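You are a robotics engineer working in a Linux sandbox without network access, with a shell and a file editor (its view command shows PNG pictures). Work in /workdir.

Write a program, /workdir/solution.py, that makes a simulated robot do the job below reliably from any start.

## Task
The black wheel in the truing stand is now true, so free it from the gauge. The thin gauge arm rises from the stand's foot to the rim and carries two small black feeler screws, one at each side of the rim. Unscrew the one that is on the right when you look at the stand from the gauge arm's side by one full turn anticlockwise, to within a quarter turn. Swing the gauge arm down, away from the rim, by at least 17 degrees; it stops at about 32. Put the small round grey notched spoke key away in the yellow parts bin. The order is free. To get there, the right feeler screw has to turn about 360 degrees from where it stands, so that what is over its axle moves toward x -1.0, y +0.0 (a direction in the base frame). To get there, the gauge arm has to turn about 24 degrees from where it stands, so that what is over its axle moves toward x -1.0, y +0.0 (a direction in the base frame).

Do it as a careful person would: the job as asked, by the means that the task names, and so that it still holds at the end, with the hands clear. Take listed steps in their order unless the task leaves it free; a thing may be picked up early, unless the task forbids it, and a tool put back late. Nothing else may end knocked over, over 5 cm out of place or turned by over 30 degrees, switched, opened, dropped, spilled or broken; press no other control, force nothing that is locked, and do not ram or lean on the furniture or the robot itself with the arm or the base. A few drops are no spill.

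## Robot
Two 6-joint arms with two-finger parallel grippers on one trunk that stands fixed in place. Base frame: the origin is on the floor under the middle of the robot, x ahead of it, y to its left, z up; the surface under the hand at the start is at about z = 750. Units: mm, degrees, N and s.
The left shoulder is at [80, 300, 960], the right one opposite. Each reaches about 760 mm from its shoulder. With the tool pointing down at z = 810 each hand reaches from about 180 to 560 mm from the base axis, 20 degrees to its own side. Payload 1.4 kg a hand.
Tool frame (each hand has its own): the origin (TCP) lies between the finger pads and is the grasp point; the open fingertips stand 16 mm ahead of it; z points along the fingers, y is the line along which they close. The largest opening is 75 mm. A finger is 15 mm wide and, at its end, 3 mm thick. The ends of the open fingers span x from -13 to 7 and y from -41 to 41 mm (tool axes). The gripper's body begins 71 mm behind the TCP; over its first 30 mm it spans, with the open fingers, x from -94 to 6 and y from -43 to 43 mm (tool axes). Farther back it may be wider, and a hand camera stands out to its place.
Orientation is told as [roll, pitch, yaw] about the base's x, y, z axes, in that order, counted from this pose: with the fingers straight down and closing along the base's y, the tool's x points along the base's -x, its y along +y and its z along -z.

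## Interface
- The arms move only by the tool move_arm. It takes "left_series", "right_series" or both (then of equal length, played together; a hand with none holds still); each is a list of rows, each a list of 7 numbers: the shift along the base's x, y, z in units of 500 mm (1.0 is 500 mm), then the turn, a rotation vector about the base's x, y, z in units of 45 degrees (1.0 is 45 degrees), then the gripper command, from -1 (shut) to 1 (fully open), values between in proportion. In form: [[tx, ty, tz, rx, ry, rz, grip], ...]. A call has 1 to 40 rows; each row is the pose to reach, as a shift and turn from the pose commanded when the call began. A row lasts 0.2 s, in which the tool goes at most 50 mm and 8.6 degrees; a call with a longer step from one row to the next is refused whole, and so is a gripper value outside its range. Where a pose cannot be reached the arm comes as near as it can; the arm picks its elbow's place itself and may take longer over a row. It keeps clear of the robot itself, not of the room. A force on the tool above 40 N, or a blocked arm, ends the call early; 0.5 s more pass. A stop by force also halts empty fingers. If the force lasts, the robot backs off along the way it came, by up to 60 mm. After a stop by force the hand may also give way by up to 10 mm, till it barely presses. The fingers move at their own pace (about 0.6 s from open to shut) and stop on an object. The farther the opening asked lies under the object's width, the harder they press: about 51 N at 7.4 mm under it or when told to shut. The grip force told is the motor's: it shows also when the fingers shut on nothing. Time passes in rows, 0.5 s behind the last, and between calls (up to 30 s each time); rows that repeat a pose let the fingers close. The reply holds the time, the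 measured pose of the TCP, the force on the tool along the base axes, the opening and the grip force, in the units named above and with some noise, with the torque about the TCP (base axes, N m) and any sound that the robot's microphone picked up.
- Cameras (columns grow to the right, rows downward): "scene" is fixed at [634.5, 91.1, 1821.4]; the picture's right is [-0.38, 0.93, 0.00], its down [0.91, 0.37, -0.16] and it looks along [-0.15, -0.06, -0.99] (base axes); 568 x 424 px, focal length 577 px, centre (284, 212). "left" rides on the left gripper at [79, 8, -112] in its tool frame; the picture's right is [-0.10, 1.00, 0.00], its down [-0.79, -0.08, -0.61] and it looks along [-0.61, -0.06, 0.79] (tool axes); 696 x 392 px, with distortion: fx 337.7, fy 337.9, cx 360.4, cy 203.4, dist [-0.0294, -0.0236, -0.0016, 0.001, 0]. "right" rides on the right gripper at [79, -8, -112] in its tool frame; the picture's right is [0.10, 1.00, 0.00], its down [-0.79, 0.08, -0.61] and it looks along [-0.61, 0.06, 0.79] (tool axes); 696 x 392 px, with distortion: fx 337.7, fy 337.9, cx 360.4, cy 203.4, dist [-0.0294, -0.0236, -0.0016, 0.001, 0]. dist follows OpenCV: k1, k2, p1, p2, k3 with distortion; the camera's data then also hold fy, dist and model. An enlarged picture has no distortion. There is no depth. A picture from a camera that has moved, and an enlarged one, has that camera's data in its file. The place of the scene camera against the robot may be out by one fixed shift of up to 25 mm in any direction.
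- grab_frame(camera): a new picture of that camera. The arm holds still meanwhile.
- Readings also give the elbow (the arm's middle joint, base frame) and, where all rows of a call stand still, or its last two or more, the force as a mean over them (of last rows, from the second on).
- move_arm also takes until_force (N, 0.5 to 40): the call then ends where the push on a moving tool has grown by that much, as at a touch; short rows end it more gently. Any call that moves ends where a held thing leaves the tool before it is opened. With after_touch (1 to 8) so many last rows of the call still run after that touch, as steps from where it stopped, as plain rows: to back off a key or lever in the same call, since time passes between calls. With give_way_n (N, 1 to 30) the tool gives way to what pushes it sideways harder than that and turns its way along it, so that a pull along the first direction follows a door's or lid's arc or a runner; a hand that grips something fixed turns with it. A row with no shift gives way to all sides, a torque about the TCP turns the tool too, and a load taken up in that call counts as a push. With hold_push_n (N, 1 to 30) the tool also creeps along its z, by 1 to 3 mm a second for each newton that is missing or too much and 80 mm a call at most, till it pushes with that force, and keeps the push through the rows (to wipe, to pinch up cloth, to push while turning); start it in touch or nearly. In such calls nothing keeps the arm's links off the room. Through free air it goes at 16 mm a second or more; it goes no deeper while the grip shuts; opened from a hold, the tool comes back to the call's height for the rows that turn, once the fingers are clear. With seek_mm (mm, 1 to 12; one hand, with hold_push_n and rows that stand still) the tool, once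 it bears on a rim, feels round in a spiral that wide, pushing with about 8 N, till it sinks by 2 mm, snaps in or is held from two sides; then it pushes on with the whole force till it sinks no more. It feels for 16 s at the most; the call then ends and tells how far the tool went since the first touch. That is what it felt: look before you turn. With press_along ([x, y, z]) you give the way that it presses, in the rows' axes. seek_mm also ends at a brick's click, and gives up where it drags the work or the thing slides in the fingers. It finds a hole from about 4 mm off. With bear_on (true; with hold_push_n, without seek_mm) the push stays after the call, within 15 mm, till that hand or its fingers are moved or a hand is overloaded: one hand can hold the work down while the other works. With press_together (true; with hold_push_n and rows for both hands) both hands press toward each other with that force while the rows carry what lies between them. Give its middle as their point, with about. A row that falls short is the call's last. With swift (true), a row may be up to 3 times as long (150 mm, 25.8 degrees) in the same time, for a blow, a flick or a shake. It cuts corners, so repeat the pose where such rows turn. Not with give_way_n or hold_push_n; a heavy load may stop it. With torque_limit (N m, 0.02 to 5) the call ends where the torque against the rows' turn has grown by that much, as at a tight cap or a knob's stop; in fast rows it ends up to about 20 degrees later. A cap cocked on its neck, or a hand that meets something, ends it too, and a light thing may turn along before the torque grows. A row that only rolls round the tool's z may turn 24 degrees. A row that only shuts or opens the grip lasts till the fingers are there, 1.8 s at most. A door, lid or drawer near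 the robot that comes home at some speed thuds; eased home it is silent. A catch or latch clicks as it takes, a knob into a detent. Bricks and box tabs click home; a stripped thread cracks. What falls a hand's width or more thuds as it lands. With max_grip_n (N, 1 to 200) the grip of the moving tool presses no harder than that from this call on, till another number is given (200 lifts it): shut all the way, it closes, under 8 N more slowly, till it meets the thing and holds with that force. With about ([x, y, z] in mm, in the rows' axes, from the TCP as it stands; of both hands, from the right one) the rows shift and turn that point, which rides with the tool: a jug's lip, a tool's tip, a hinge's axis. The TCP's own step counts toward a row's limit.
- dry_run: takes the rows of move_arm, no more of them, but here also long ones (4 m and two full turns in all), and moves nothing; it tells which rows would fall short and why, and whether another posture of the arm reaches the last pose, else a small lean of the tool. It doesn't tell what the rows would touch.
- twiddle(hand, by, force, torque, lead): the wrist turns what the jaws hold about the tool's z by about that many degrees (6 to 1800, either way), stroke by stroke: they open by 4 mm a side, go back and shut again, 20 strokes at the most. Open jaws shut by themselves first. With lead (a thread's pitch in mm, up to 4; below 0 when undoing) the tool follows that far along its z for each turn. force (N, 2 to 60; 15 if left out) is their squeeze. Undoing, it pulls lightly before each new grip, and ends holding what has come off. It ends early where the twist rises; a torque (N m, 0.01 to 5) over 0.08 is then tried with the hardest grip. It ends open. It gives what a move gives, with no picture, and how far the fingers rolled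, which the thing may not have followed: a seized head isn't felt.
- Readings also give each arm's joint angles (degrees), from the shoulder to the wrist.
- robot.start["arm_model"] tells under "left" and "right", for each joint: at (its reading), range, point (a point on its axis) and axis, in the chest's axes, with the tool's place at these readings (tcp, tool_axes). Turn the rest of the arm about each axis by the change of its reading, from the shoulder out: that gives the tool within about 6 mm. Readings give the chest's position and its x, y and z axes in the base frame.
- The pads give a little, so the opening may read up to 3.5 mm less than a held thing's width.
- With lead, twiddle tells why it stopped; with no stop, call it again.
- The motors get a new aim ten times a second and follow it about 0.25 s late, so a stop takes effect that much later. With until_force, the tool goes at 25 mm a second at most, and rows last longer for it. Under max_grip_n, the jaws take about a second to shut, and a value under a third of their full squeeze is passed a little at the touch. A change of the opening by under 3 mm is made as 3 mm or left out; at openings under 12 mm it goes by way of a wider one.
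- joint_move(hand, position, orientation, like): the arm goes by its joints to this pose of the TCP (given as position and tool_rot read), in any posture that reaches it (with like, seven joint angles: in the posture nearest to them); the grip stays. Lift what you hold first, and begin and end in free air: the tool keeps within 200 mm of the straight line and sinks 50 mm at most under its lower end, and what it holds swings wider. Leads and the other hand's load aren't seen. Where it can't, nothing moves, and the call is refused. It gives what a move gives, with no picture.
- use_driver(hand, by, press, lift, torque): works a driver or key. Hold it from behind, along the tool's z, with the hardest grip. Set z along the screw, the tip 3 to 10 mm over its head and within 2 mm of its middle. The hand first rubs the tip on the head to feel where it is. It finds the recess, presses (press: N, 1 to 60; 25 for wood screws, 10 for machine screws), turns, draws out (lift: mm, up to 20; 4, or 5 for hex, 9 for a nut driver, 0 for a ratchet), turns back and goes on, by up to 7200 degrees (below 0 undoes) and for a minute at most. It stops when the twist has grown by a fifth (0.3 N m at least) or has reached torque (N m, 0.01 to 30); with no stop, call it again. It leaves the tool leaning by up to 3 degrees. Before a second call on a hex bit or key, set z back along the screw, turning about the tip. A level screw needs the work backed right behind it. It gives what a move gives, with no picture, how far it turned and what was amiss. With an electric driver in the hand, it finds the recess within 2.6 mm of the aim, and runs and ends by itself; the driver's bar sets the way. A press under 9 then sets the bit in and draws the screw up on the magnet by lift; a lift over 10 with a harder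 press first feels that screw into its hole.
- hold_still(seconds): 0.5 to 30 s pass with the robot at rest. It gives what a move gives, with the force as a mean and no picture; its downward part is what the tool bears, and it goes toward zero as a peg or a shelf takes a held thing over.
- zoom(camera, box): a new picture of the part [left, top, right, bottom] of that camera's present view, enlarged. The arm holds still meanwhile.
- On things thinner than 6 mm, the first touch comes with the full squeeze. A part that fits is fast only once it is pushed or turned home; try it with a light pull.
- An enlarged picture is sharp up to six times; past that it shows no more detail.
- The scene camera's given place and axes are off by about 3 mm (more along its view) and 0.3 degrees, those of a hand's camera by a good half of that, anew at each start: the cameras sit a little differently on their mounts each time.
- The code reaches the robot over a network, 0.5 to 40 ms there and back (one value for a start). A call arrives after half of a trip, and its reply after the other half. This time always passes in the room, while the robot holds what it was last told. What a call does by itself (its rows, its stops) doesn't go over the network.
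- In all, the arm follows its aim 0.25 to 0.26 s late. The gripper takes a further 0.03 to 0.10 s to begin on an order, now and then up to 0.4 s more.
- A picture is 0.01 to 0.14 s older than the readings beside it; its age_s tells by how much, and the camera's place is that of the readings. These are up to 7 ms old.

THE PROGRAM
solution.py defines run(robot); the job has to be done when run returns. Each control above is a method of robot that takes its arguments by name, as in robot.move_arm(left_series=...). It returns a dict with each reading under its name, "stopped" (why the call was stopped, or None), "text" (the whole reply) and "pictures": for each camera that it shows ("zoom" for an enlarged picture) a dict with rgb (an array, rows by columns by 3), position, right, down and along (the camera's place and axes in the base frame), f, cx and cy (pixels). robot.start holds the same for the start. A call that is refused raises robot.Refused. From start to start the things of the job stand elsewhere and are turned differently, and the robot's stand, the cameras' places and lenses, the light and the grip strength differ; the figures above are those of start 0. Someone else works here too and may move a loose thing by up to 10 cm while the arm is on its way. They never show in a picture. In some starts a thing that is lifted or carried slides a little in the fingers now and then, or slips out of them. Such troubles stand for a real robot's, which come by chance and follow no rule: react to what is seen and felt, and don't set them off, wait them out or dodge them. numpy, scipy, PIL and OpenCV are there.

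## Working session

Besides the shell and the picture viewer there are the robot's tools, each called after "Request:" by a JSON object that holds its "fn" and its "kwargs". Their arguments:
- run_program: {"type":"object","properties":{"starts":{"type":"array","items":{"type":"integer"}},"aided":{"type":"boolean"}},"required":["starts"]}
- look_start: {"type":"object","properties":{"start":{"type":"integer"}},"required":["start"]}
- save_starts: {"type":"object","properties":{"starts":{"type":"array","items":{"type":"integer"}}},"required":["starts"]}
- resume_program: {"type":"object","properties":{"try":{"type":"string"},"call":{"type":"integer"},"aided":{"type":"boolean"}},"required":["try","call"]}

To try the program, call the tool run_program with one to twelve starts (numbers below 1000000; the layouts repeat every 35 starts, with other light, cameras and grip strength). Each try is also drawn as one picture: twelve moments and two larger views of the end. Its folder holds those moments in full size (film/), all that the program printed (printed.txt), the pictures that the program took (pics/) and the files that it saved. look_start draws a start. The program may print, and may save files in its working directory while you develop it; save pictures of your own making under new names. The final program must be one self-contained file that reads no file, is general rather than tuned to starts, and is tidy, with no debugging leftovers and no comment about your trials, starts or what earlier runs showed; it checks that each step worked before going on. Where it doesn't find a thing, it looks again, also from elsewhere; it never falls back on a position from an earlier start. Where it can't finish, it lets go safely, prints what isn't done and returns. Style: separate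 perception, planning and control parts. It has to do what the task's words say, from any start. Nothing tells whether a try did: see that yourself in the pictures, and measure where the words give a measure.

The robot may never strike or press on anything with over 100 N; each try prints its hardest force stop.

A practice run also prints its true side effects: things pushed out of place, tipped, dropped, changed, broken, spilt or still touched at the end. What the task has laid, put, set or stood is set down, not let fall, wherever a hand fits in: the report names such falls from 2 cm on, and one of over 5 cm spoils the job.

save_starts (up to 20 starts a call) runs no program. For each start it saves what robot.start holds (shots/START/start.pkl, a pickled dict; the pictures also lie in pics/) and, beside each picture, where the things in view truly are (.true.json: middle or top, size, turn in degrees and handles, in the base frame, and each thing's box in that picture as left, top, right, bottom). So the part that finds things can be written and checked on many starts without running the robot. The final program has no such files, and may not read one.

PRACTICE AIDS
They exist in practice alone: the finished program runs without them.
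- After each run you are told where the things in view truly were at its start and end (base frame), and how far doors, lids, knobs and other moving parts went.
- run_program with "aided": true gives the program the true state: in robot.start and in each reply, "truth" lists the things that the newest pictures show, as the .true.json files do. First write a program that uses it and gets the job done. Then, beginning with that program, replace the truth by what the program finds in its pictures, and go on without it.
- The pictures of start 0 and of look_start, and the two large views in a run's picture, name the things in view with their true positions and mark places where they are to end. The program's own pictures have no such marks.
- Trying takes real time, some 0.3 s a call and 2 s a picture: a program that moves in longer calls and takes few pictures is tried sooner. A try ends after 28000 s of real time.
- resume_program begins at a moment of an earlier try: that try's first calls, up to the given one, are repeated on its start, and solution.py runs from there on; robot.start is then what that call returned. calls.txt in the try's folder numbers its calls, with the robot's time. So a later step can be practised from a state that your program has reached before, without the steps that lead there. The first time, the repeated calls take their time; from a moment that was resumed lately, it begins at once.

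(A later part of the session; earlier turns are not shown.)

```bash
cd /workdir; ls; ls dev; wc -l dev/p*.py; cat dev/brief.sh; ls runs | tail -30
```

```text
dev
pics
runs
shots
solution.py
start0
a.txt
b.txt
ba.pkl
ba.py
ba2.py
brief.sh
build.sh
cases.pkl
dbg.py
devlib.py
e1.py
e10.py
e11.py
e12.py
e2.py
e3.py
e4.py
e5.py
e6.py
e7.py
e8.py
e9.py
edit.py
geo.py
geo2.py
geo3.py
geo4.py
handv.py
kin0.py
lib0.py
m_scene_0.png
m_scene_18.png
m_scene_27.png
m_scene_9.png
mk_cases.py
mont.py
old
p0_head.py
p1_models.py
p2_vision.py
p3_planning.py
p4_control.py
p5_job.py
reach.py
show.py
summ.py
t.png
t2.png
t_adv.py
t_bin0.py
t_bin1.py
t_bin2.py
t_bin3.py
t_bin4.py
t_bin5.py
t_bin6.py
t_cue.py
t_feas.py
t_find.py
t_gl.py
t_key.py
t_plan.py
t_rect.py
t_ret.py
t_st2.py
t_st3.py
t_st4.py
t_st5.py
t_stand.py
t_tr.py
t_z.py
tile.py
util.py
vis0.py
  152 dev/p0_head.py
  204 dev/p1_models.py
  433 dev/p2_vision.py
  289 dev/p3_planning.py
  152 dev/p4_control.py
  297 dev/p5_job.py
 1527 total
#!/bin/bash
# key lines of the latest run of each start
for s in "$@"; do d=$(ls -d /workdir/runs/*_start$s | tail -1); echo "== $s"; grep -E "reach|touch|EXC|NO PLAN|opening 0|skew" $d/log.txt | sed -n '1,/DONE Key/p' | head -${N:-16} | cut -c1-135; done
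014_start37
014_start40
014_start44
014_start48
014_start50
014_start52
014_start58
014_start62
015_start39
015_start41
015_start57
015_start61
015_start83
015_start85
015_start87
016_start57
016_start66
016_start83
016_start85
016_start87
017_start36
017_start38
017_start42
017_start43
017_start45
017_start46
017_start47
017_start49
017_start51
017_start57
```

```bash
cd /workdir/dev; cat p0_head.py p1_models.py
```

```text
"""Free a trued wheel from its gauge and put the spoke key away.

Parts: geometry helpers, models of the things, perception (outline fits in camera pictures),
planning (arm kinematics and clearances), control (compliant arm motion) and the job itself.
Units are mm and degrees, and everything is in the base frame unless it says otherwise.
"""
from collections import namedtuple
from contextlib import suppress
from functools import cached_property, partial
from itertools import compress, product
from operator import attrgetter

import cv2
import numpy as np
from scipy.ndimage import binary_propagation, distance_transform_edt, map_coordinates, maximum_filter
from scipy.optimize import differential_evolution, least_squares
from scipy.spatial import cKDTree
from scipy.spatial.transform import Rotation


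class Trouble(Exception):
    """A step could not be done."""


# ======================================================================================
# Geometry
# ======================================================================================

X, Y, Z = np.eye(3)
TOOL_DOWN = np.diag([-1.0, 1.0, -1.0])
RANDOM = np.random.default_rng(0)


def unit(v):
    return np.asarray(v, float) / np.linalg.norm(v)


def turn(axis, degrees=1.0):
    """Rotation matrix of the rotation vector axis * degrees; a stack of them for an array of angles."""
    return Rotation.from_rotvec(np.multiply.outer(degrees, axis), degrees=True).as_matrix()


def turn_vector(matrix):
    return Rotation.from_matrix(matrix).as_rotvec(degrees=True)


def heading(v):
    return np.degrees(np.arctan2(v[..., 1], v[..., 0]))


def evolve(merit, spread, scales, count):
    """The vector of highest merit(candidates, scale), bred from random ones in rounds of finer and finer scale."""
    candidates = RANDOM.normal(size=(count, len(spread))) * spread
    for scale in scales:
        best = candidates[np.argsort(-merit(candidates, scale))[:count // 30]]
        a, b, c = best[RANDOM.integers(0, len(best), (3, count))]
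        candidates = a + (b - c) * RANDOM.normal(size=(count, 1)) / 2
        candidates += RANDOM.normal(size=a.shape) * spread * scale / 60
        candidates[:len(best)] = best
    return candidates[0]


class Pose(namedtuple("Pose", "position axes")):
    """A rigid frame; the columns of axes are its x, y and z."""

    @classmethod
    def stack(cls, poses):
        return cls(*map(np.array, zip(*poses)))

    def to_base(self, points):
        return self.position + np.asarray(points, float) @ self.axes.T

    def to_local(self, points):
        return (np.asarray(points, float) - self.position) @ self.axes

    def shifted(self, shift):
        return Pose(self.position + shift, self.axes)

    def backed(self, distance):
        return self.shifted(-distance * self.axes[:, 2])

    def turned(self, centre, rotation):
        return Pose(centre + rotation @ (self.position - centre), rotation @ self.axes)

    def toward(self, other, part):
        rotation = turn(turn_vector(other.axes @ self.axes.T), part)
        return Pose(self.position + part * (other.position - self.position), rotation @ self.axes)

    def gap(self, other):
        """Distance and angle to another pose."""
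        return (np.linalg.norm(other.position - self.position),
                np.linalg.norm(turn_vector(other.axes @ self.axes.T)))


class Shape:
    """A body made of convex pieces, each given by its corners."""

    def __init__(self, pieces):
        ends = np.cumsum([len(piece) for piece in pieces])
        self.corners = np.vstack(pieces).astype(float)
        self.spans = list(zip(np.r_[0, ends[:-1]], ends))


class Solid:
    """The distance, up to FAR, from a body that is given by points which fill it."""

    FAR = 40.0

    def __init__(self, points, spacing):
        self.spacing, self.origin = spacing, points.min(axis=0) - self.FAR
        counts = np.ceil((np.ptp(points, axis=0) + 2 * self.FAR) / spacing).astype(int) + 1
        nodes = self.origin + spacing * np.moveaxis(np.indices(counts), 0, -1)
        self.field = np.minimum(cKDTree(points).query(nodes, distance_upper_bound=self.FAR)[0], self.FAR)

    def distance(self, points):
        at = np.moveaxis(points - self.origin, -1, 0) / self.spacing
        return map_coordinates(self.field, at, order=1, cval=self.FAR)


def block(xs, ys, zs):
    return np.array(list(product(xs, ys, zs)), float)


def lattice(xs, ys, zs, spacing):
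    """Points that fill a box."""
    return block(*(np.linspace(min(ends), max(ends), int(np.ceil(np.ptp(ends) / spacing)) + 1)
                   for ends in (xs, ys, zs)))


def lathe(profile, count=24):
    """Points of a (radius, y) profile swept round the y axis, as [angle, point, xyz]."""
    radius, y = np.array(profile, float).T
    angle = np.linspace(0, 2 * np.pi, count, endpoint=False)[:, None]
    return np.stack(np.broadcast_arrays(radius * np.cos(angle), y, radius * np.sin(angle)), axis=-1)


def round_piece(profile):
    return lathe(profile).reshape(-1, 3)


def ring_pieces(profile, count):
    sections = lathe(profile, count)
    return list(np.concatenate([sections, np.roll(sections, 1, axis=0)], axis=1))


def rod_piece(start, end, radius):
    along = unit(end - start)
    across = unit(np.cross(along, Y))
    circle = lathe([(radius, 0)], 12)[:, 0] @ np.array([across, along, np.cross(across, along)])
    return np.vstack([start + circle, end + circle])


# ======================================================================================
# Models of the things
# ======================================================================================

TABLE_Z = 750.0

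# The stand's frame: origin on the gauge arm's hinge, y along the hinge to the left, x toward the wheel's far side.
HINGE_HEIGHT = 89.0
STAND_LEAN = 2.9
SCREW_AXIS = np.array([-174.5, 0.0, 183.6])
WHEEL_CENTRE = np.array([18.0, 0.0, 260.0])
KNOB_OFFSET = 49.0
KNOB_DIAMETER = 22.0
KNOB_PROFILE = [(9.1, 44.7), (10.85, 46.5), (10.85, 51.6), (9.1, 53.4)]
BOSS_PROFILE = [(6.4, 30.3), (6.4, 37.6)]
STEM_PROFILE = [(2.7, 24.6), (2.7, 46.0)]
ROD_BENDS = {-1: np.array([[-174.5, -34.0, 183.6], [-176.9, -34.2, 142.7], [-67.5, -29.8, 13.2], [0.0, -27.3, 0.0]]),
             1: np.array([[-174.5, 34.0, 183.6], [-176.9, 34.2, 142.7], [-67.5, 54.5, 13.2], [0.0, 57.7, 0.0]])}
ROD_RADIUS = 2.3
RIM_PROFILE = np.array([(209.2, 16.1), (200.6, 13.9), (197.5, 10.9), (197.5, -1), (198.0, -1), (209.2, 14.1)])
RIM_RADIUS = 203.0

KEY_RADIUS, KEY_BORE, KEY_HEIGHT = 17.5, 11.3, 7.0

# The bin's frame: origin in the middle of its underside, y along it from the low front to the back.
BIN_SIDE, BIN_END, BIN_TAPER = 74.5, 116.7, 0.035
BIN_FLOOR, BIN_FRONT_HEIGHT, BIN_HEIGHT = 4.0, 69.0, 125.0

FULL_OPENING, FINGERTIP = 75.0, 16.0
CAMERA_ON_TOOL = np.array([79.0, 0.0, -112.0])


def gauge_pieces(side):
    screw = [round_piece(profile) * [1, side, 1] + SCREW_AXIS for profile in (KNOB_PROFILE, BOSS_PROFILE, STEM_PROFILE)]
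    return screw + [rod_piece(a, b, ROD_RADIUS) for a, b in zip(ROD_BENDS[side], ROD_BENDS[side][1:])]


def rim_pieces():
    return [piece + WHEEL_CENTRE for side in (-1, 1) for piece in ring_pieces(RIM_PROFILE * [1, side], 72)]


def hand_pieces(width, holding=False):
    """The fingers, the gripper's body and what it holds, in the tool frame."""
    def finger(side):
        sections = [block(xs, side * (width / 2 + np.array(ys)), [z])
                    for xs, ys, z in (((-6, 7), (0, 3), 16), ((-75, 7), (2, 31), -64))]
        return np.vstack(sections)
    reach = max(45, width / 2 + 31)
    held = [block((-20, 20), (-width / 2, width / 2), (2, 24))] if holding else []
    return [finger(-1), finger(1), block((-94, 7), (-reach, reach), (-100, -62))] + held


def hand_points(width):
    """Points on the hand with its wrist and camera, in the tool frame."""
    fingers = [lattice((back, 6), [side * (width / 2 + 3 + depth / 4)], [FINGERTIP - depth], 12)
               for depth, back in zip(range(0, 91, 10), (-6, -14, -22, -31, -40, -49, -60, -75, -94, -94))
               for side in (-1, 1)]
    body = lattice((-94, 6), (-43, 43), (-104, -71), 12)
    body = body[np.isin(body[:, 0], (-94, 6)) | np.isin(body[:, 1], (-43, 43))]
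    wrist = [lathe([(radius, z)], 14)[:, 0, [0, 2, 1]] - 44 * X
             for radius, zs in ((30, range(-150, -105, 15)), (45, range(-270, -150, 30))) for z in zs]
    stalk = lattice((-14, 75), (-13, 13), [-113], 13)
    camera = lattice((-10, 10), (-18, 18), (-20, 0), 12) @ turn(Y, 37) + CAMERA_ON_TOOL
    return np.vstack(fingers + wrist + [body, stalk, camera])


def gauge_solid():
    rods = [np.linspace(a, b, 25) for bends in ROD_BENDS.values() for a, b in zip(bends, bends[1:])]
    return Solid(np.vstack(rods + [lattice((-11, 11), (-54, 54), (-11, 11), 6) + SCREW_AXIS]), 6)


def stand_solid():
    wheel = lathe(list(product(range(30, 211, 12), (-16, 0, 16))), 130).reshape(-1, 3) + WHEEL_CENTRE
    uprights = lattice((-15, 50), (-180, 180), (60, 310), 12)
    board = lattice((-105, 180), (-35, 160), (-85, -62), 8)
    return Solid(np.vstack([wheel, uprights, board]), 8)


def tapered(points):
    """Points of an upright bin, drawn in toward its floor."""
    shrink = 1 - BIN_TAPER * (1 - points[:, 2:] / BIN_HEIGHT)
    return np.hstack([points[:, :2] * shrink, points[:, 2:]])


class Stand(namedtuple("Stand", "pose swing backed", defaults=(0.0, 0.0))):
    """The truing stand: its gauge arm is swing degrees down from the rim, its right screw backed out by so many mm."""

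    GAUGE = gauge_pieces(-1) + gauge_pieces(1)
    shape = Shape(GAUGE + rim_pieces())
    SCREW_PIECES = [0, 1, 2, 6, 7, 8]
    FRAME_SOLID, GAUGE_SOLID = stand_solid(), gauge_solid()

    @classmethod
    def upright(cls, screw_xy, yaw):
        axes = turn(Z, yaw) @ turn(X, STAND_LEAN)
        return cls(Pose(np.r_[screw_xy - (axes @ SCREW_AXIS)[:2], TABLE_Z + HINGE_HEIGHT], axes))

    @property
    def gauge(self):
        return Pose(self.pose.position, self.pose.axes @ turn(-Y, self.swing))

    @property
    def axis(self):
        return self.pose.axes[:, 1]

    @property
    def knob(self):
        """Middle of the right feeler screw's knob."""
        return self.gauge.to_base(SCREW_AXIS - (KNOB_OFFSET + self.backed) * Y)

    anchor = knob

    def corners(self):
        split = self.shape.spans[len(self.GAUGE)][0]
        gauge = self.shape.corners[:split].copy()
        gauge[:self.shape.spans[0][1], 1] -= self.backed
        return np.vstack([self.gauge.to_base(gauge), self.pose.to_base(self.shape.corners[split:])])

    def swing_between(self, first, second):
        """By how much the gauge arm swings down when a point of it goes from one place to another."""
        x, _, z = self.pose.to_local([first, second]).T
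        return float(np.degrees(np.diff(np.arctan2(-x, z)))[0])

    def distance(self, points):
        return np.minimum(self.FRAME_SOLID.distance(self.pose.to_local(points)),
                          self.GAUGE_SOLID.distance(self.gauge.to_local(points)))

    def adjusted(self, change):
        """The stand shifted and turned about the knob; the last two entries add to swing and backed."""
        pose = self.pose.turned(self.pose.position, turn(self.axis, change[6]))
        pose = pose.turned(self.knob, turn(change[3:6])).shifted(change[:3])
        return Stand(pose, self.swing + change[6], self.backed + change[7])


class Loose(namedtuple("Loose", "pose contents", defaults=(np.zeros((0, 3)),))):
    """A rigid thing whose frame has its origin in the middle of its underside; contents are points in that frame."""

    @classmethod
    def at(cls, xy, yaw=0.0, z=TABLE_Z):
        return cls(Pose(np.r_[xy[:2], z], turn(Z, yaw)))

    @property
    def anchor(self):
        return self.pose.position

    @property
    def yaw(self):
        return heading(self.pose.axes[:, 0])

    def corners(self):
        return self.pose.to_base(self.shape.corners)

    def adjusted(self, change):
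        return self._replace(pose=self.pose.turned(self.anchor, turn(change[3:6])).shifted(change[:3]))


class Key(Loose):
    """The spoke key. Its shape is its top face alone, as its bright sides mirror whatever it lies on."""

    FLOOR = 0.0
    shape = Shape([piece[:, [0, 2, 1]] for piece in
                   ring_pieces([(KEY_BORE, KEY_HEIGHT), (KEY_RADIUS, KEY_HEIGHT)], 48)])


class Fingertips(Loose):
    """The ends of the fully open fingers; the frame is the tool's."""

    TIP = np.vstack([block((-5.5, 5.5), (37.9, 40.5), [16]), block([-26.6], (37.5, 40.5), [-10]),
                     block([6.1], (37.5, 44.6), [-10])])
    ROOTS = block((5, 7), (-70, 70), (-60, -4))
    shape = Shape([TIP, TIP * [1, -1, 1]])


class BinMouth(Loose):
    """A funnel from the bin's rim to the middle of its floor; from above, its outline is that of the bin's inside."""

    RIM = np.array([[-BIN_SIDE, -BIN_END, BIN_FRONT_HEIGHT], [-BIN_SIDE, -BIN_END, BIN_HEIGHT],
                    [-BIN_SIDE, BIN_END, BIN_HEIGHT], [BIN_SIDE, BIN_END, BIN_HEIGHT],
                    [BIN_SIDE, -BIN_END, BIN_HEIGHT], [BIN_SIDE, -BIN_END, BIN_FRONT_HEIGHT]])
    shape = Shape([np.vstack([tapered(edge), np.zeros(3)]) for edge in (RIM[:3], RIM[2:4], RIM[3:], RIM[[0, 5]])])


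class Bin(Loose):
    FLOOR = BIN_FLOOR
    TUB = (-BIN_SIDE, BIN_SIDE), (-BIN_END, BIN_END), (0, BIN_FRONT_HEIGHT)
    FRONT = (-BIN_SIDE, BIN_SIDE), (-BIN_END, 5 - BIN_END), (0, BIN_FRONT_HEIGHT)
    LIP = (-BIN_SIDE, BIN_SIDE), (BIN_END - 13, BIN_END), (BIN_HEIGHT - 15, BIN_HEIGHT)
    HIGH_WALLS = [((side * BIN_SIDE, side * (BIN_SIDE - thickness)), ys, (0, BIN_HEIGHT)) for side in (-1, 1)
                  for thickness, ys in ((3, (-BIN_END, BIN_END)), (10, (-BIN_END, 3 - BIN_END)))]
    HIGH_WALLS.append(((-BIN_SIDE, BIN_SIDE), (BIN_END - 3, BIN_END), (0, BIN_HEIGHT)))
    shape = Shape([tapered(block(*box)) for box in [TUB] + HIGH_WALLS])
    SOLID = Solid(tapered(np.vstack([lattice(*box, 3) for box in HIGH_WALLS + [FRONT, LIP]])), 3)

    def distance(self, points):
        return self.SOLID.distance(self.pose.to_local(points))

    def reversed(self):
        return Bin(Pose(self.anchor, self.pose.axes @ turn(Z, 180)), self.contents * [-1, -1, 1])

    def encloses(self, points):
        x, y, _ = self.pose.to_local(points).T
        return (np.abs(x) < BIN_SIDE - 8) & (np.abs(y) < BIN_END - 12)
```

```bash
cd /workdir/dev; cat p2_vision.py
```

```text
# ======================================================================================
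# Perception
# ======================================================================================

class View:
    """A picture with its pinhole camera; hidden marks where the robot's own hand is in the way."""

    def __init__(self, picture):
        left, _, right = np.linalg.svd(np.column_stack([picture[name] for name in ("right", "down", "along")]))
        self.pose = Pose(np.array(picture["position"], float), left @ right)
        self.focal = picture["f"]
        self.centre = np.array([picture["cx"], picture["cy"]]) - 0.5
        self.rgb = np.asarray(picture["rgb"], np.float32)
        self.size = np.array(self.rgb.shape[1::-1])
        self.hidden = np.zeros(self.rgb.shape[:2], np.uint8)

    def hide(self, pieces):
        for piece in pieces:
            hull = cv2.convexHull(np.round(np.clip(self.project(piece), -3e4, 3e4)).astype(np.int32))
            cv2.fillConvexPoly(self.hidden, hull, 1)
            cv2.polylines(self.hidden, [hull], True, 1, int(np.ceil(3 * self.scale(piece.mean(axis=0)))))

    def silhouette(self, thing):
        pixels = np.round(8 * np.clip(self.project(thing.corners()), -3e3, 3e3)).astype(np.int32)
        mask = np.zeros_like(self.hidden)
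        for a, b in thing.shape.spans:
            cv2.fillConvexPoly(mask, cv2.convexHull(pixels[a:b]), 1, shift=3)
        return mask > self.hidden

    def project(self, points):
        local = self.pose.to_local(points)
        return self.centre + self.focal * local[..., :2] / np.maximum(local[..., 2:], 1)

    def ray(self, pixels):
        offsets = (np.asarray(pixels, float) - self.centre) / self.focal
        return offsets @ self.pose.axes[:, :2].T + self.pose.axes[:, 2]

    def at_height(self, pixels, z):
        ray = self.ray(pixels)
        return self.pose.position + ray * (z - self.pose.position[2]) / np.minimum(ray[..., 2:], -1e-3)

    def scale(self, point):
        """Pixels per mm at a point."""
        return self.focal / max(self.pose.to_local(point)[2], 40)

    def contains(self, pixels, margin=0):
        return np.all((pixels >= margin) & (pixels <= self.size - 1 - margin), axis=-1)

    def nearest(self, image, pixels):
        at = np.clip(np.round(pixels), 0, self.size - 1).astype(int)
        return image[at[..., 1], at[..., 0]]

    def shows(self, points):
        pixels = self.project(points)
        return self.contains(pixels) & (self.nearest(self.hidden, pixels) == 0)

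    def log_colours(self, blur):
        return np.log(cv2.GaussianBlur(self.rgb, (0, 0), blur) + 12).transpose(2, 0, 1)

    # Cues: images that are high on a thing and lower around it, whatever the exposure.
    @cached_property
    def dark(self):
        return -self.log_colours(0.8).mean(axis=0)

    @cached_property
    def grey(self):
        red, _, blue = self.log_colours(1.2)
        return 3 * (blue - red)

    @cached_property
    def yellow(self):
        red, green, blue = self.log_colours(0.8)
        return 2 * (green - blue) - 2 * np.abs(red - green)

    @cached_property
    def is_yellow(self):
        return (self.yellow > np.percentile(self.yellow, 15) + 0.6) & (self.hidden == 0)

    @cached_property
    def is_glare(self):
        """Where the picture is too bright to tell a colour."""
        green = cv2.GaussianBlur(self.rgb[..., 1], (0, 0), 0.8)
        return (green > 0.92 * green.max()) & ~self.is_yellow

    @cached_property
    def yellow_patches(self):
        """Masks of the largest yellow patches, with their holes filled."""
        contours, _ = cv2.findContours(self.is_yellow.astype(np.uint8), cv2.RETR_EXTERNAL, cv2.CHAIN_APPROX_SIMPLE)
        return [cv2.drawContours(np.zeros_like(self.hidden), [contour], 0, 1, cv2.FILLED) > self.hidden
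                for contour in sorted(contours, key=cv2.contourArea)[-4:]]


class Outline(namedtuple("Outline", "first second part piece pixels normals")):
    """Points on a thing's silhouette, each a part of the way from a first to a second corner."""

    def on(self, corners):
        return corners[..., self.first, :] * (1 - self.part) + corners[..., self.second, :] * self.part


Found = namedtuple("Found", "thing score")
score_of = attrgetter("score")
GOOD_FIT, SURE_FIT = 0.55, 0.72
GOOD_KEY, SURE_KEY = 0.62, 0.8
GOOD_COVER = 0.93
NUDGE = 0.01


def outline_of(view, thing, spacing):
    """Evenly spaced points on the visible silhouette of a thing."""
    corners = thing.corners()
    pixels = view.project(corners)
    depth = view.pose.to_local(corners)[:, 2]
    covered = view.hidden.copy()
    edges = [np.zeros((0, 3), int)]
    for piece, (a, b) in enumerate(thing.shape.spans):
        own = pixels[a:b]
        if depth[a:b].min() < 20 or (own.max(axis=0) < 0).any() or (own.min(axis=0) > view.size).any():
            continue
        hull = a + cv2.convexHull(own.astype(np.float32), returnPoints=False)[:, 0]
        cv2.fillConvexPoly(covered, np.round(8 * pixels[hull]).astype(np.int32), 1, shift=3)
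        edges.append(np.column_stack([hull, np.roll(hull, -1), np.full(len(hull), piece)]))
    edges = np.vstack(edges)
    sides = pixels[edges[:, 1]] - pixels[edges[:, 0]]
    lengths = np.linalg.norm(sides, axis=1)
    stations = np.arange(spacing / 2, lengths.sum() - 1e-6, spacing)
    index = np.searchsorted(np.cumsum(lengths), stations)
    part = 1 - (np.cumsum(lengths)[index] - stations) / lengths[index]
    first, second, piece = edges[index].T
    points = pixels[first] + part[:, None] * sides[index]
    normals = sides[index, ::-1] * [1, -1] / lengths[index, None]
    part = part * depth[first] / (part * depth[first] + (1 - part) * depth[second])
    keep = view.contains(points, 4) & (view.nearest(view.hidden, points) == 0)
    for distance in (2, 4):
        keep &= view.nearest(covered, points + distance * normals) == 0
    return Outline(first[keep], second[keep], part[keep, None], piece[keep], points[keep], normals[keep])


def find_edges(view, cue, outline, reach):
    """For each outline point: the offset along its normal to the best falling edge, and that edge's weight."""
    span = 1 + int(reach / 8)
    steps = np.arange(-reach - span - 1, reach + span + 2)
    at = outline.pixels[:, None] + steps[:, None] * outline.normals[:, None]
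    profile = map_coordinates(getattr(view, cue), [at[..., 1], at[..., 0]], order=1, mode="nearest")
    clear = view.nearest(view.hidden, at) == 0
    fall = (profile[:, :-2 * span] - profile[:, 2 * span:]) * clear[:, :-2 * span] * clear[:, 2 * span:]
    before, here, after = fall[:, :-2], fall[:, 1:-1], fall[:, 2:]
    offsets = steps[span + 1:-span - 1]
    merit = np.sqrt(np.clip(here, 0, 0.6)) * (here >= before) * (here >= after) * np.exp(-(offsets / reach) ** 2)
    best = np.arange(len(merit)), merit.argmax(axis=1)
    bend = np.minimum(before[best] - 2 * here[best] + after[best], -1e-6)
    offset = offsets[best[1]] + np.clip((before[best] - after[best]) / (2 * bend), -0.5, 0.5)
    return offset, np.clip(here[best] / 0.15, 0, 1) * (merit[best] > 0)


def agreement(views, cue, thing, pieces=None, tolerance=0.5):
    """The share of the thing's outline that lies on an edge in the pictures."""
    hits = []
    for view in views:
        outline = outline_of(view, thing, 3)
        allowed = max(1.3, tolerance * view.scale(thing.anchor))
        offset, weight = find_edges(view, cue, outline, int(2 * allowed) + 2)
        hit = weight * (np.abs(offset) < allowed)
        hits.append(hit if pieces is None else hit[np.isin(outline.piece, pieces)])
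    hits = np.concatenate(hits)
    return hits.sum() / max(len(hits), 25)


def nudged_corners(prior, change):
    return np.array([prior.adjusted(change + step).corners() for step in NUDGE * np.eye(len(change))])


def fit_outline(views, cue, prior, spread, reaches, start=None):
    """Adjust a thing till its outline lies on the pictures' edges.

    spread is the prior's uncertainty in each entry of the adjustment; reaches tells, for each round,
    how far in mm an edge is sought.
    """
    spread = np.asarray(spread, float)
    change = np.zeros(len(spread)) if start is None else np.array(start, float)
    for reach_mm in reaches:
        thing = prior.adjusted(change)
        nudged = nudged_corners(prior, change)
        matrix, vector = np.diag(spread ** -2), -change * spread ** -2
        for view in views:
            outline = outline_of(view, thing, 4)
            reach = int(np.clip(reach_mm * view.scale(thing.anchor), 2, 40))
            offset, weight = find_edges(view, cue, outline, reach)
            weight *= 0.25 / (1 + (3 * offset / reach) ** 2) / max(1, reach / 4) ** 2
            slopes = ((view.project(outline.on(nudged)) - outline.pixels) * outline.normals).sum(axis=-1) / NUDGE
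            matrix += (slopes * weight) @ slopes.T
            vector += (slopes * weight) @ offset
        change += np.linalg.solve(matrix, vector)
    return prior.adjusted(change)


def peaks(score, count, apart):
    """Indices of the highest local maxima of an array."""
    tops = np.argwhere((score == maximum_filter(score, apart, mode="nearest")) & (score > 0))
    return tops[np.argsort(-score[tuple(tops.T)])[:count]]


def search_outline(view, cue, prior, spread, blurs):
    """The adjustment that lays a thing's outline on blurred edges; the parts near its anchor count most."""
    outline = outline_of(view, prior, 4)
    if len(outline.pixels) < 10:
        return np.zeros(len(spread))
    points = outline.on(prior.corners())
    weights = np.cumsum(1 / (1 + (np.linalg.norm(points - prior.anchor, axis=1) / 30) ** 2) + 0.08)
    chosen = np.searchsorted(weights, np.linspace(0, weights[-1], 152)[1:-1])
    slopes = (outline.on(nudged_corners(prior, np.zeros(len(spread)))) - points)[:, chosen] / NUDGE

    def merit(changes, blur):
        image = cv2.GaussianBlur(getattr(view, cue), (0, 0), blur)
        rise = np.stack(np.gradient(image)[::-1], axis=-1) * blur
        rise /= np.linalg.norm(rise, axis=-1, keepdims=True) + 0.25
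        rise[view.hidden > 0] = 0
        rise[[0, -1]] = rise[:, [0, -1]] = 0
        pixels = view.project(points[chosen] + np.tensordot(changes, slopes, 1))
        fall = -(view.nearest(rise, pixels) * outline.normals[chosen]).sum(axis=-1)
        return fall.mean(axis=-1) - 0.003 * ((changes / spread) ** 2).sum(axis=1)

    return evolve(merit, spread, blurs, 1300)


def locate(view, cue, prior, spread, judge, sure):
    """The thing near a prior that judge scores best; searches widely and closely by turns until it is sure."""
    def attempt(start, extent, blurs):
        fit = fit_outline([view], cue, start, extent, (5, 4, 3, 2, 1.5, 1),
                          search_outline(view, cue, start, extent, blurs))
        return Found(fit, judge(fit))

    spread = np.asarray(spread, float)
    narrow = spread * np.where(np.arange(len(spread)) < 3, 0.4, 0.7)
    best = Found(prior, 0.0)
    for blurs in ((12, 9, 7, 5, 4, 3), (8, 6, 5, 4, 3, 2), (5, 5, 4, 4, 3, 2), (12, 9, 7, 5, 4, 3)):
        best = max(best, attempt(prior, spread, blurs), key=score_of)
        best = max(best, attempt(best.thing, narrow, (5, 4, 4, 3, 2, 2)), key=score_of)
        if best.score > sure:
            break
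    return best


def stand_guesses(view, count):
    """Places and headings of the stand, gauge arm up, at which the rim and knobs fall on thin dark things."""
    level = Stand.upright(np.zeros(2), 0.0)
    scale = view.scale(view.at_height(view.size / 2, level.knob[2])) if view.ray(view.size / 2)[2] < -0.7 else 1.0

    def thin(width):
        disc = cv2.getStructuringElement(cv2.MORPH_ELLIPSE, (2 * int(width * scale / 2) + 1,) * 2)
        image = np.clip(cv2.morphologyEx(view.dark, cv2.MORPH_TOPHAT, disc) / 0.7, 0, 1) - 0.45
        image[view.hidden > 0] = 0
        image[[0, -1]] = image[:, [0, -1]] = 0
        return image

    band = thin(75)
    rim = level.pose.to_base(lathe([(RIM_RADIUS, 0)], 60)[:, 0] + WHEEL_CENTRE)
    knobs = level.pose.to_base([SCREW_AXIS + offset * Y for offset in (-50, -34, 34, 50)])
    beside = np.vstack([knobs[[0, 3]] + shift for shift in (-26 * X, 26 * X)] + [knobs[[0, 3]] + [-22 * Y, 22 * Y]])
    flanks = np.vstack([rim[rim[:, 2] > 1100] + offset * level.axis for offset in (-32, 32)])
    points = np.vstack([rim, knobs, beside, flanks])
    weights = np.r_[np.ones(len(rim)), [5, 3, 3, 5], np.full(len(beside), -1.5), np.full(len(flanks), -0.4)]
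    xs, ys, yaws = np.arange(100, 900, 8.0), np.arange(-900, 900, 8.0), np.arange(-120, 121, 4.0)
    grid = np.stack(np.meshgrid(xs, ys, [0.0], indexing="ij"), axis=-1)[:, :, 0]
    likely = view.nearest(band, view.project(grid + level.knob[2] * Z)) > 0
    score = np.zeros((len(xs), len(ys), len(yaws)))
    for index, yaw in enumerate(yaws):
        pixels = view.project(grid[likely][:, None] + points @ turn(Z, yaw).T)
        score[likely, index] = view.nearest(band, pixels) @ weights
    return [Stand.upright(np.array([xs[i], ys[j]]), yaws[k]) for i, j, k in peaks(score, count, 9)]


def stand_score(views, stand):
    return (agreement(views, "dark", stand, Stand.SCREW_PIECES) + agreement(views, "dark", stand)) / 2


def fit_stand(camera, wide, prior, shift, angles, swing):
    """The stand near a prior that is off by about shift (mm), angles and swing (degrees)."""
    spread = np.r_[[shift] * 3, np.broadcast_to(angles, 3), swing, 0.01]
    rough, score = locate(wide, "dark", prior, spread, lambda fit: stand_score([wide], fit), SURE_FIT)
    if score < GOOD_FIT - 0.15 or not wide.shows(rough.knob):
        return Found(rough, 0.0)
    views = [wide, camera.enlarged(wide, rough.knob + 8 * rough.axis, 30)]
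    spread[-1] = 0.5
    fine = fit_outline(views, "dark", rough, spread, (2, 1.5, 1, 0.7, 0.5))
    return Found(fine, stand_score(views, fine))


def find_stand(camera):
    """The stand, gauge arm up, anywhere in a camera's view."""
    whole = camera.view()
    best = Found(None, GOOD_FIT)
    for guess in stand_guesses(whole, 6):
        wide = camera.enlarged(whole, guess.pose.to_base(SCREW_AXIS + [70, 0, -40]), 190)
        best = max(best, fit_stand(camera, wide, guess, 12, (camera.TILT, camera.TILT, 4), 0.05), key=score_of)
        if best.score > SURE_FIT:
            break
    return best.thing and Stand.upright(best.thing.pose.to_base(SCREW_AXIS)[:2], heading(best.thing.axis) - 90)


def bin_guesses(view):
    """Bins laid over the large yellow patches of a picture."""
    guesses = []
    for patch in view.yellow_patches:
        rim = view.at_height(np.argwhere(patch)[:, ::-1], TABLE_Z + BIN_HEIGHT - 30)[:, :2].astype(np.float32)
        centre, size, yaw = cv2.minAreaRect(rim)
        if min(size) > 60 and max(size) < 450:
            guesses += [Bin.at(centre, yaw + quarter) for quarter in (0, 90)]
    return guesses


def yellow_under(view, mask):
    """The yellow patches that lie largely within a mask, as one."""
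    within = [patch for patch in view.yellow_patches if (patch & mask).sum() > 0.3 * patch.sum()]
    return np.any([np.zeros_like(mask)] + within, axis=0)


def bin_score(view, parts_bin):
    """How well the bin and the yellow in a picture cover each other; its outer walls may look yellow or dull."""
    whole, inside = view.silhouette(parts_bin), view.silhouette(BinMouth(parts_bin.pose))
    patch = yellow_under(view, whole)
    return (patch & whole).sum() / max((patch | inside & ~view.is_glare).sum(), 1)


def outside_by(view, patch):
    """For each pixel, how far it lies outside a patch and the glare on it; below zero within its visible border."""
    outside = ~binary_propagation(patch, mask=patch | view.is_glare)
    return np.where(patch, 1.2 - distance_transform_edt(patch | view.hidden), distance_transform_edt(outside) + 0.2)


def fit_patch(view, distance, prior, spread, change):
    """Adjust the bin till its mouth lies within a patch and its outer walls reach to the patch's border."""
    def bodies(change):
        parts_bin = prior.adjusted(change)
        return BinMouth(parts_bin.pose), parts_bin

    def misfit(change, outlines, tolerance):
        pixels = (view.project(outline.on(body.corners())) for outline, body in zip(outlines, bodies(change)))
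        mouth, walls = (map_coordinates(distance, at.T[::-1], order=1, mode="nearest") for at in pixels)
        misses = np.r_[np.maximum(mouth, 0), np.minimum(walls, 0.15 * walls)] / tolerance
        return np.r_[np.sign(misses) * np.sqrt(np.log1p(misses ** 2)), 2 * change / spread]

    for tolerance in (8, 4, 2, 1):
        outlines = [outline_of(view, body, 5) for body in bodies(change)]
        change = least_squares(misfit, change, x_scale=spread, max_nfev=12, args=(outlines, tolerance)).x
    fit = prior.adjusted(change)
    return Found(fit, bin_score(view, fit) - 0.0007 * ((change / spread) ** 2).sum())


def fit_bin(view, prior, shift, angles, trust):
    """The bin near a prior; its low front is put at the other end where that scores more than trust better."""
    spread = np.r_[[shift] * 3, np.broadcast_to(angles, 3)]
    distance = outside_by(view, yellow_under(view, view.silhouette(prior)))
    starts = np.vstack([np.zeros(6), 0.6 * spread * RANDOM.normal(size=(5, 6))])
    same, turned_round = (max((fit_patch(view, distance, either, spread, start) for start in starts), key=score_of)
                          for either in (prior, prior.reversed()))
    return turned_round if turned_round.score > same.score + trust else same


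def find_bin(camera):
    """The bin anywhere in a camera's view, with what lies in it."""
    whole = camera.view()
    for guess in sorted(bin_guesses(whole), key=lambda guess: -bin_score(whole, guess))[:3]:
        view = camera.enlarged(whole, guess.anchor + 60 * Z, 180)
        seen, cover = fit_bin(view, guess, 16, (camera.TILT, camera.TILT, 6), 0.0)
        if cover > GOOD_COVER:
            return Bin.at(seen.anchor, seen.yaw)._replace(contents=bin_contents(view, seen))
    return None


def bin_contents(view, parts_bin):
    """Points of the bin's floor, in its frame, at which something other than the floor is seen."""
    local = lattice((-64, 64), (-100, 92), [BIN_FLOOR], 4)
    floor = parts_bin.pose.to_base(local)
    pixels = view.project(floor)
    seen = view.shows(floor) & parts_bin.encloses(view.at_height(pixels, parts_bin.anchor[2] + BIN_HEIGHT))
    return local[seen & ~view.nearest(view.is_yellow, pixels)]


def key_guesses(view, centre, radius, count):
    """Places within a radius of a point at which a grey ring of the key's size lies flat."""
    step = 1.5
    line = np.arange(-radius - 30, radius + 30, step)
    plane = np.stack(np.meshgrid(line, line, [0.0], indexing="ij"), axis=-1)[:, :, 0] + centre + KEY_HEIGHT * Z
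    pixels = view.project(plane).astype(np.float32)
    image = cv2.remap(view.grey, pixels[..., 0], pixels[..., 1], cv2.INTER_LINEAR, borderMode=cv2.BORDER_REPLICATE)
    xs, ys = np.meshgrid(*[np.arange(-18, 19) * step] * 2, indexing="ij")
    sector = (np.degrees(np.arctan2(ys, xs)) % 360) // 45

    def mean(inner, outer, index):
        kernel = (np.hypot(xs, ys) >= inner) & (np.hypot(xs, ys) <= outer) & (sector == index)
        return cv2.filter2D(image, -1, (kernel / kernel.sum()).astype(np.float32))

    contrast = np.sort([mean(12, 17, index) - np.maximum(mean(2, 9, index), mean(21, 26, index))
                        for index in range(8)], axis=0)
    score = (contrast[1:5].mean(axis=0) - 0.03) * view.shows(plane)
    return [Key.at(plane[i, j], z=centre[2]) for i, j in peaks(score, count, 15)]


def fit_key(view, guess, rise, tilt):
    """The key near a guess whose height is off by about rise (mm)."""
    key = fit_outline([view], "grey", guess, (rise + 4, rise + 4, rise, tilt, tilt, 0.01), (4, 3, 2, 1.5, 1, 1, 0.7))
    return Found(key, agreement([view], "grey", key, tolerance=0.8))


def key_near(camera, view, centre, radius, rise):
    """The best key within a radius of a point that is as high, to about rise, as what it lies on."""
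    best = Found(None, GOOD_KEY)
    for guess in key_guesses(view, centre, radius, 3):
        best = max(best, fit_key(camera.enlarged(view, guess.anchor, 32), guess, rise, camera.TILT), key=score_of)
        if best.score > SURE_KEY:
            break
    return best


def find_key(camera, first):
    """The key anywhere on the table in a camera's view, sought tile by tile from a first place outward."""
    whole = camera.view()
    tiles = lattice((200, 800), (-800, 800), [TABLE_Z], 200)
    best = Found(None, GOOD_KEY)
    for tile in sorted(tiles, key=lambda tile: np.linalg.norm(tile - first)):
        if best.score < SURE_KEY and whole.shows(tile + lattice((-80, 80), (-80, 80), [0], 80)).any():
            best = max(best, key_near(camera, camera.enlarged(whole, tile, 170), tile, 100, 8), key=score_of)
    return best.thing


def find_fingertips(view, tool):
    """Where the open fingers appear in the tool's frame, which is how far its camera is off."""
    view.hidden[:] = 0
    view.hide([tool.to_base(Fingertips.ROOTS)])
    tips = fit_outline([view], "dark", Fingertips(tool), (2, 2, 2, 0.01, 0.01, 0.01), (6, 5, 4, 3, 2, 1, 1))
    return tool.to_local(tips.anchor) if agreement([view], "dark", tips) > GOOD_FIT else np.zeros(3)
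```

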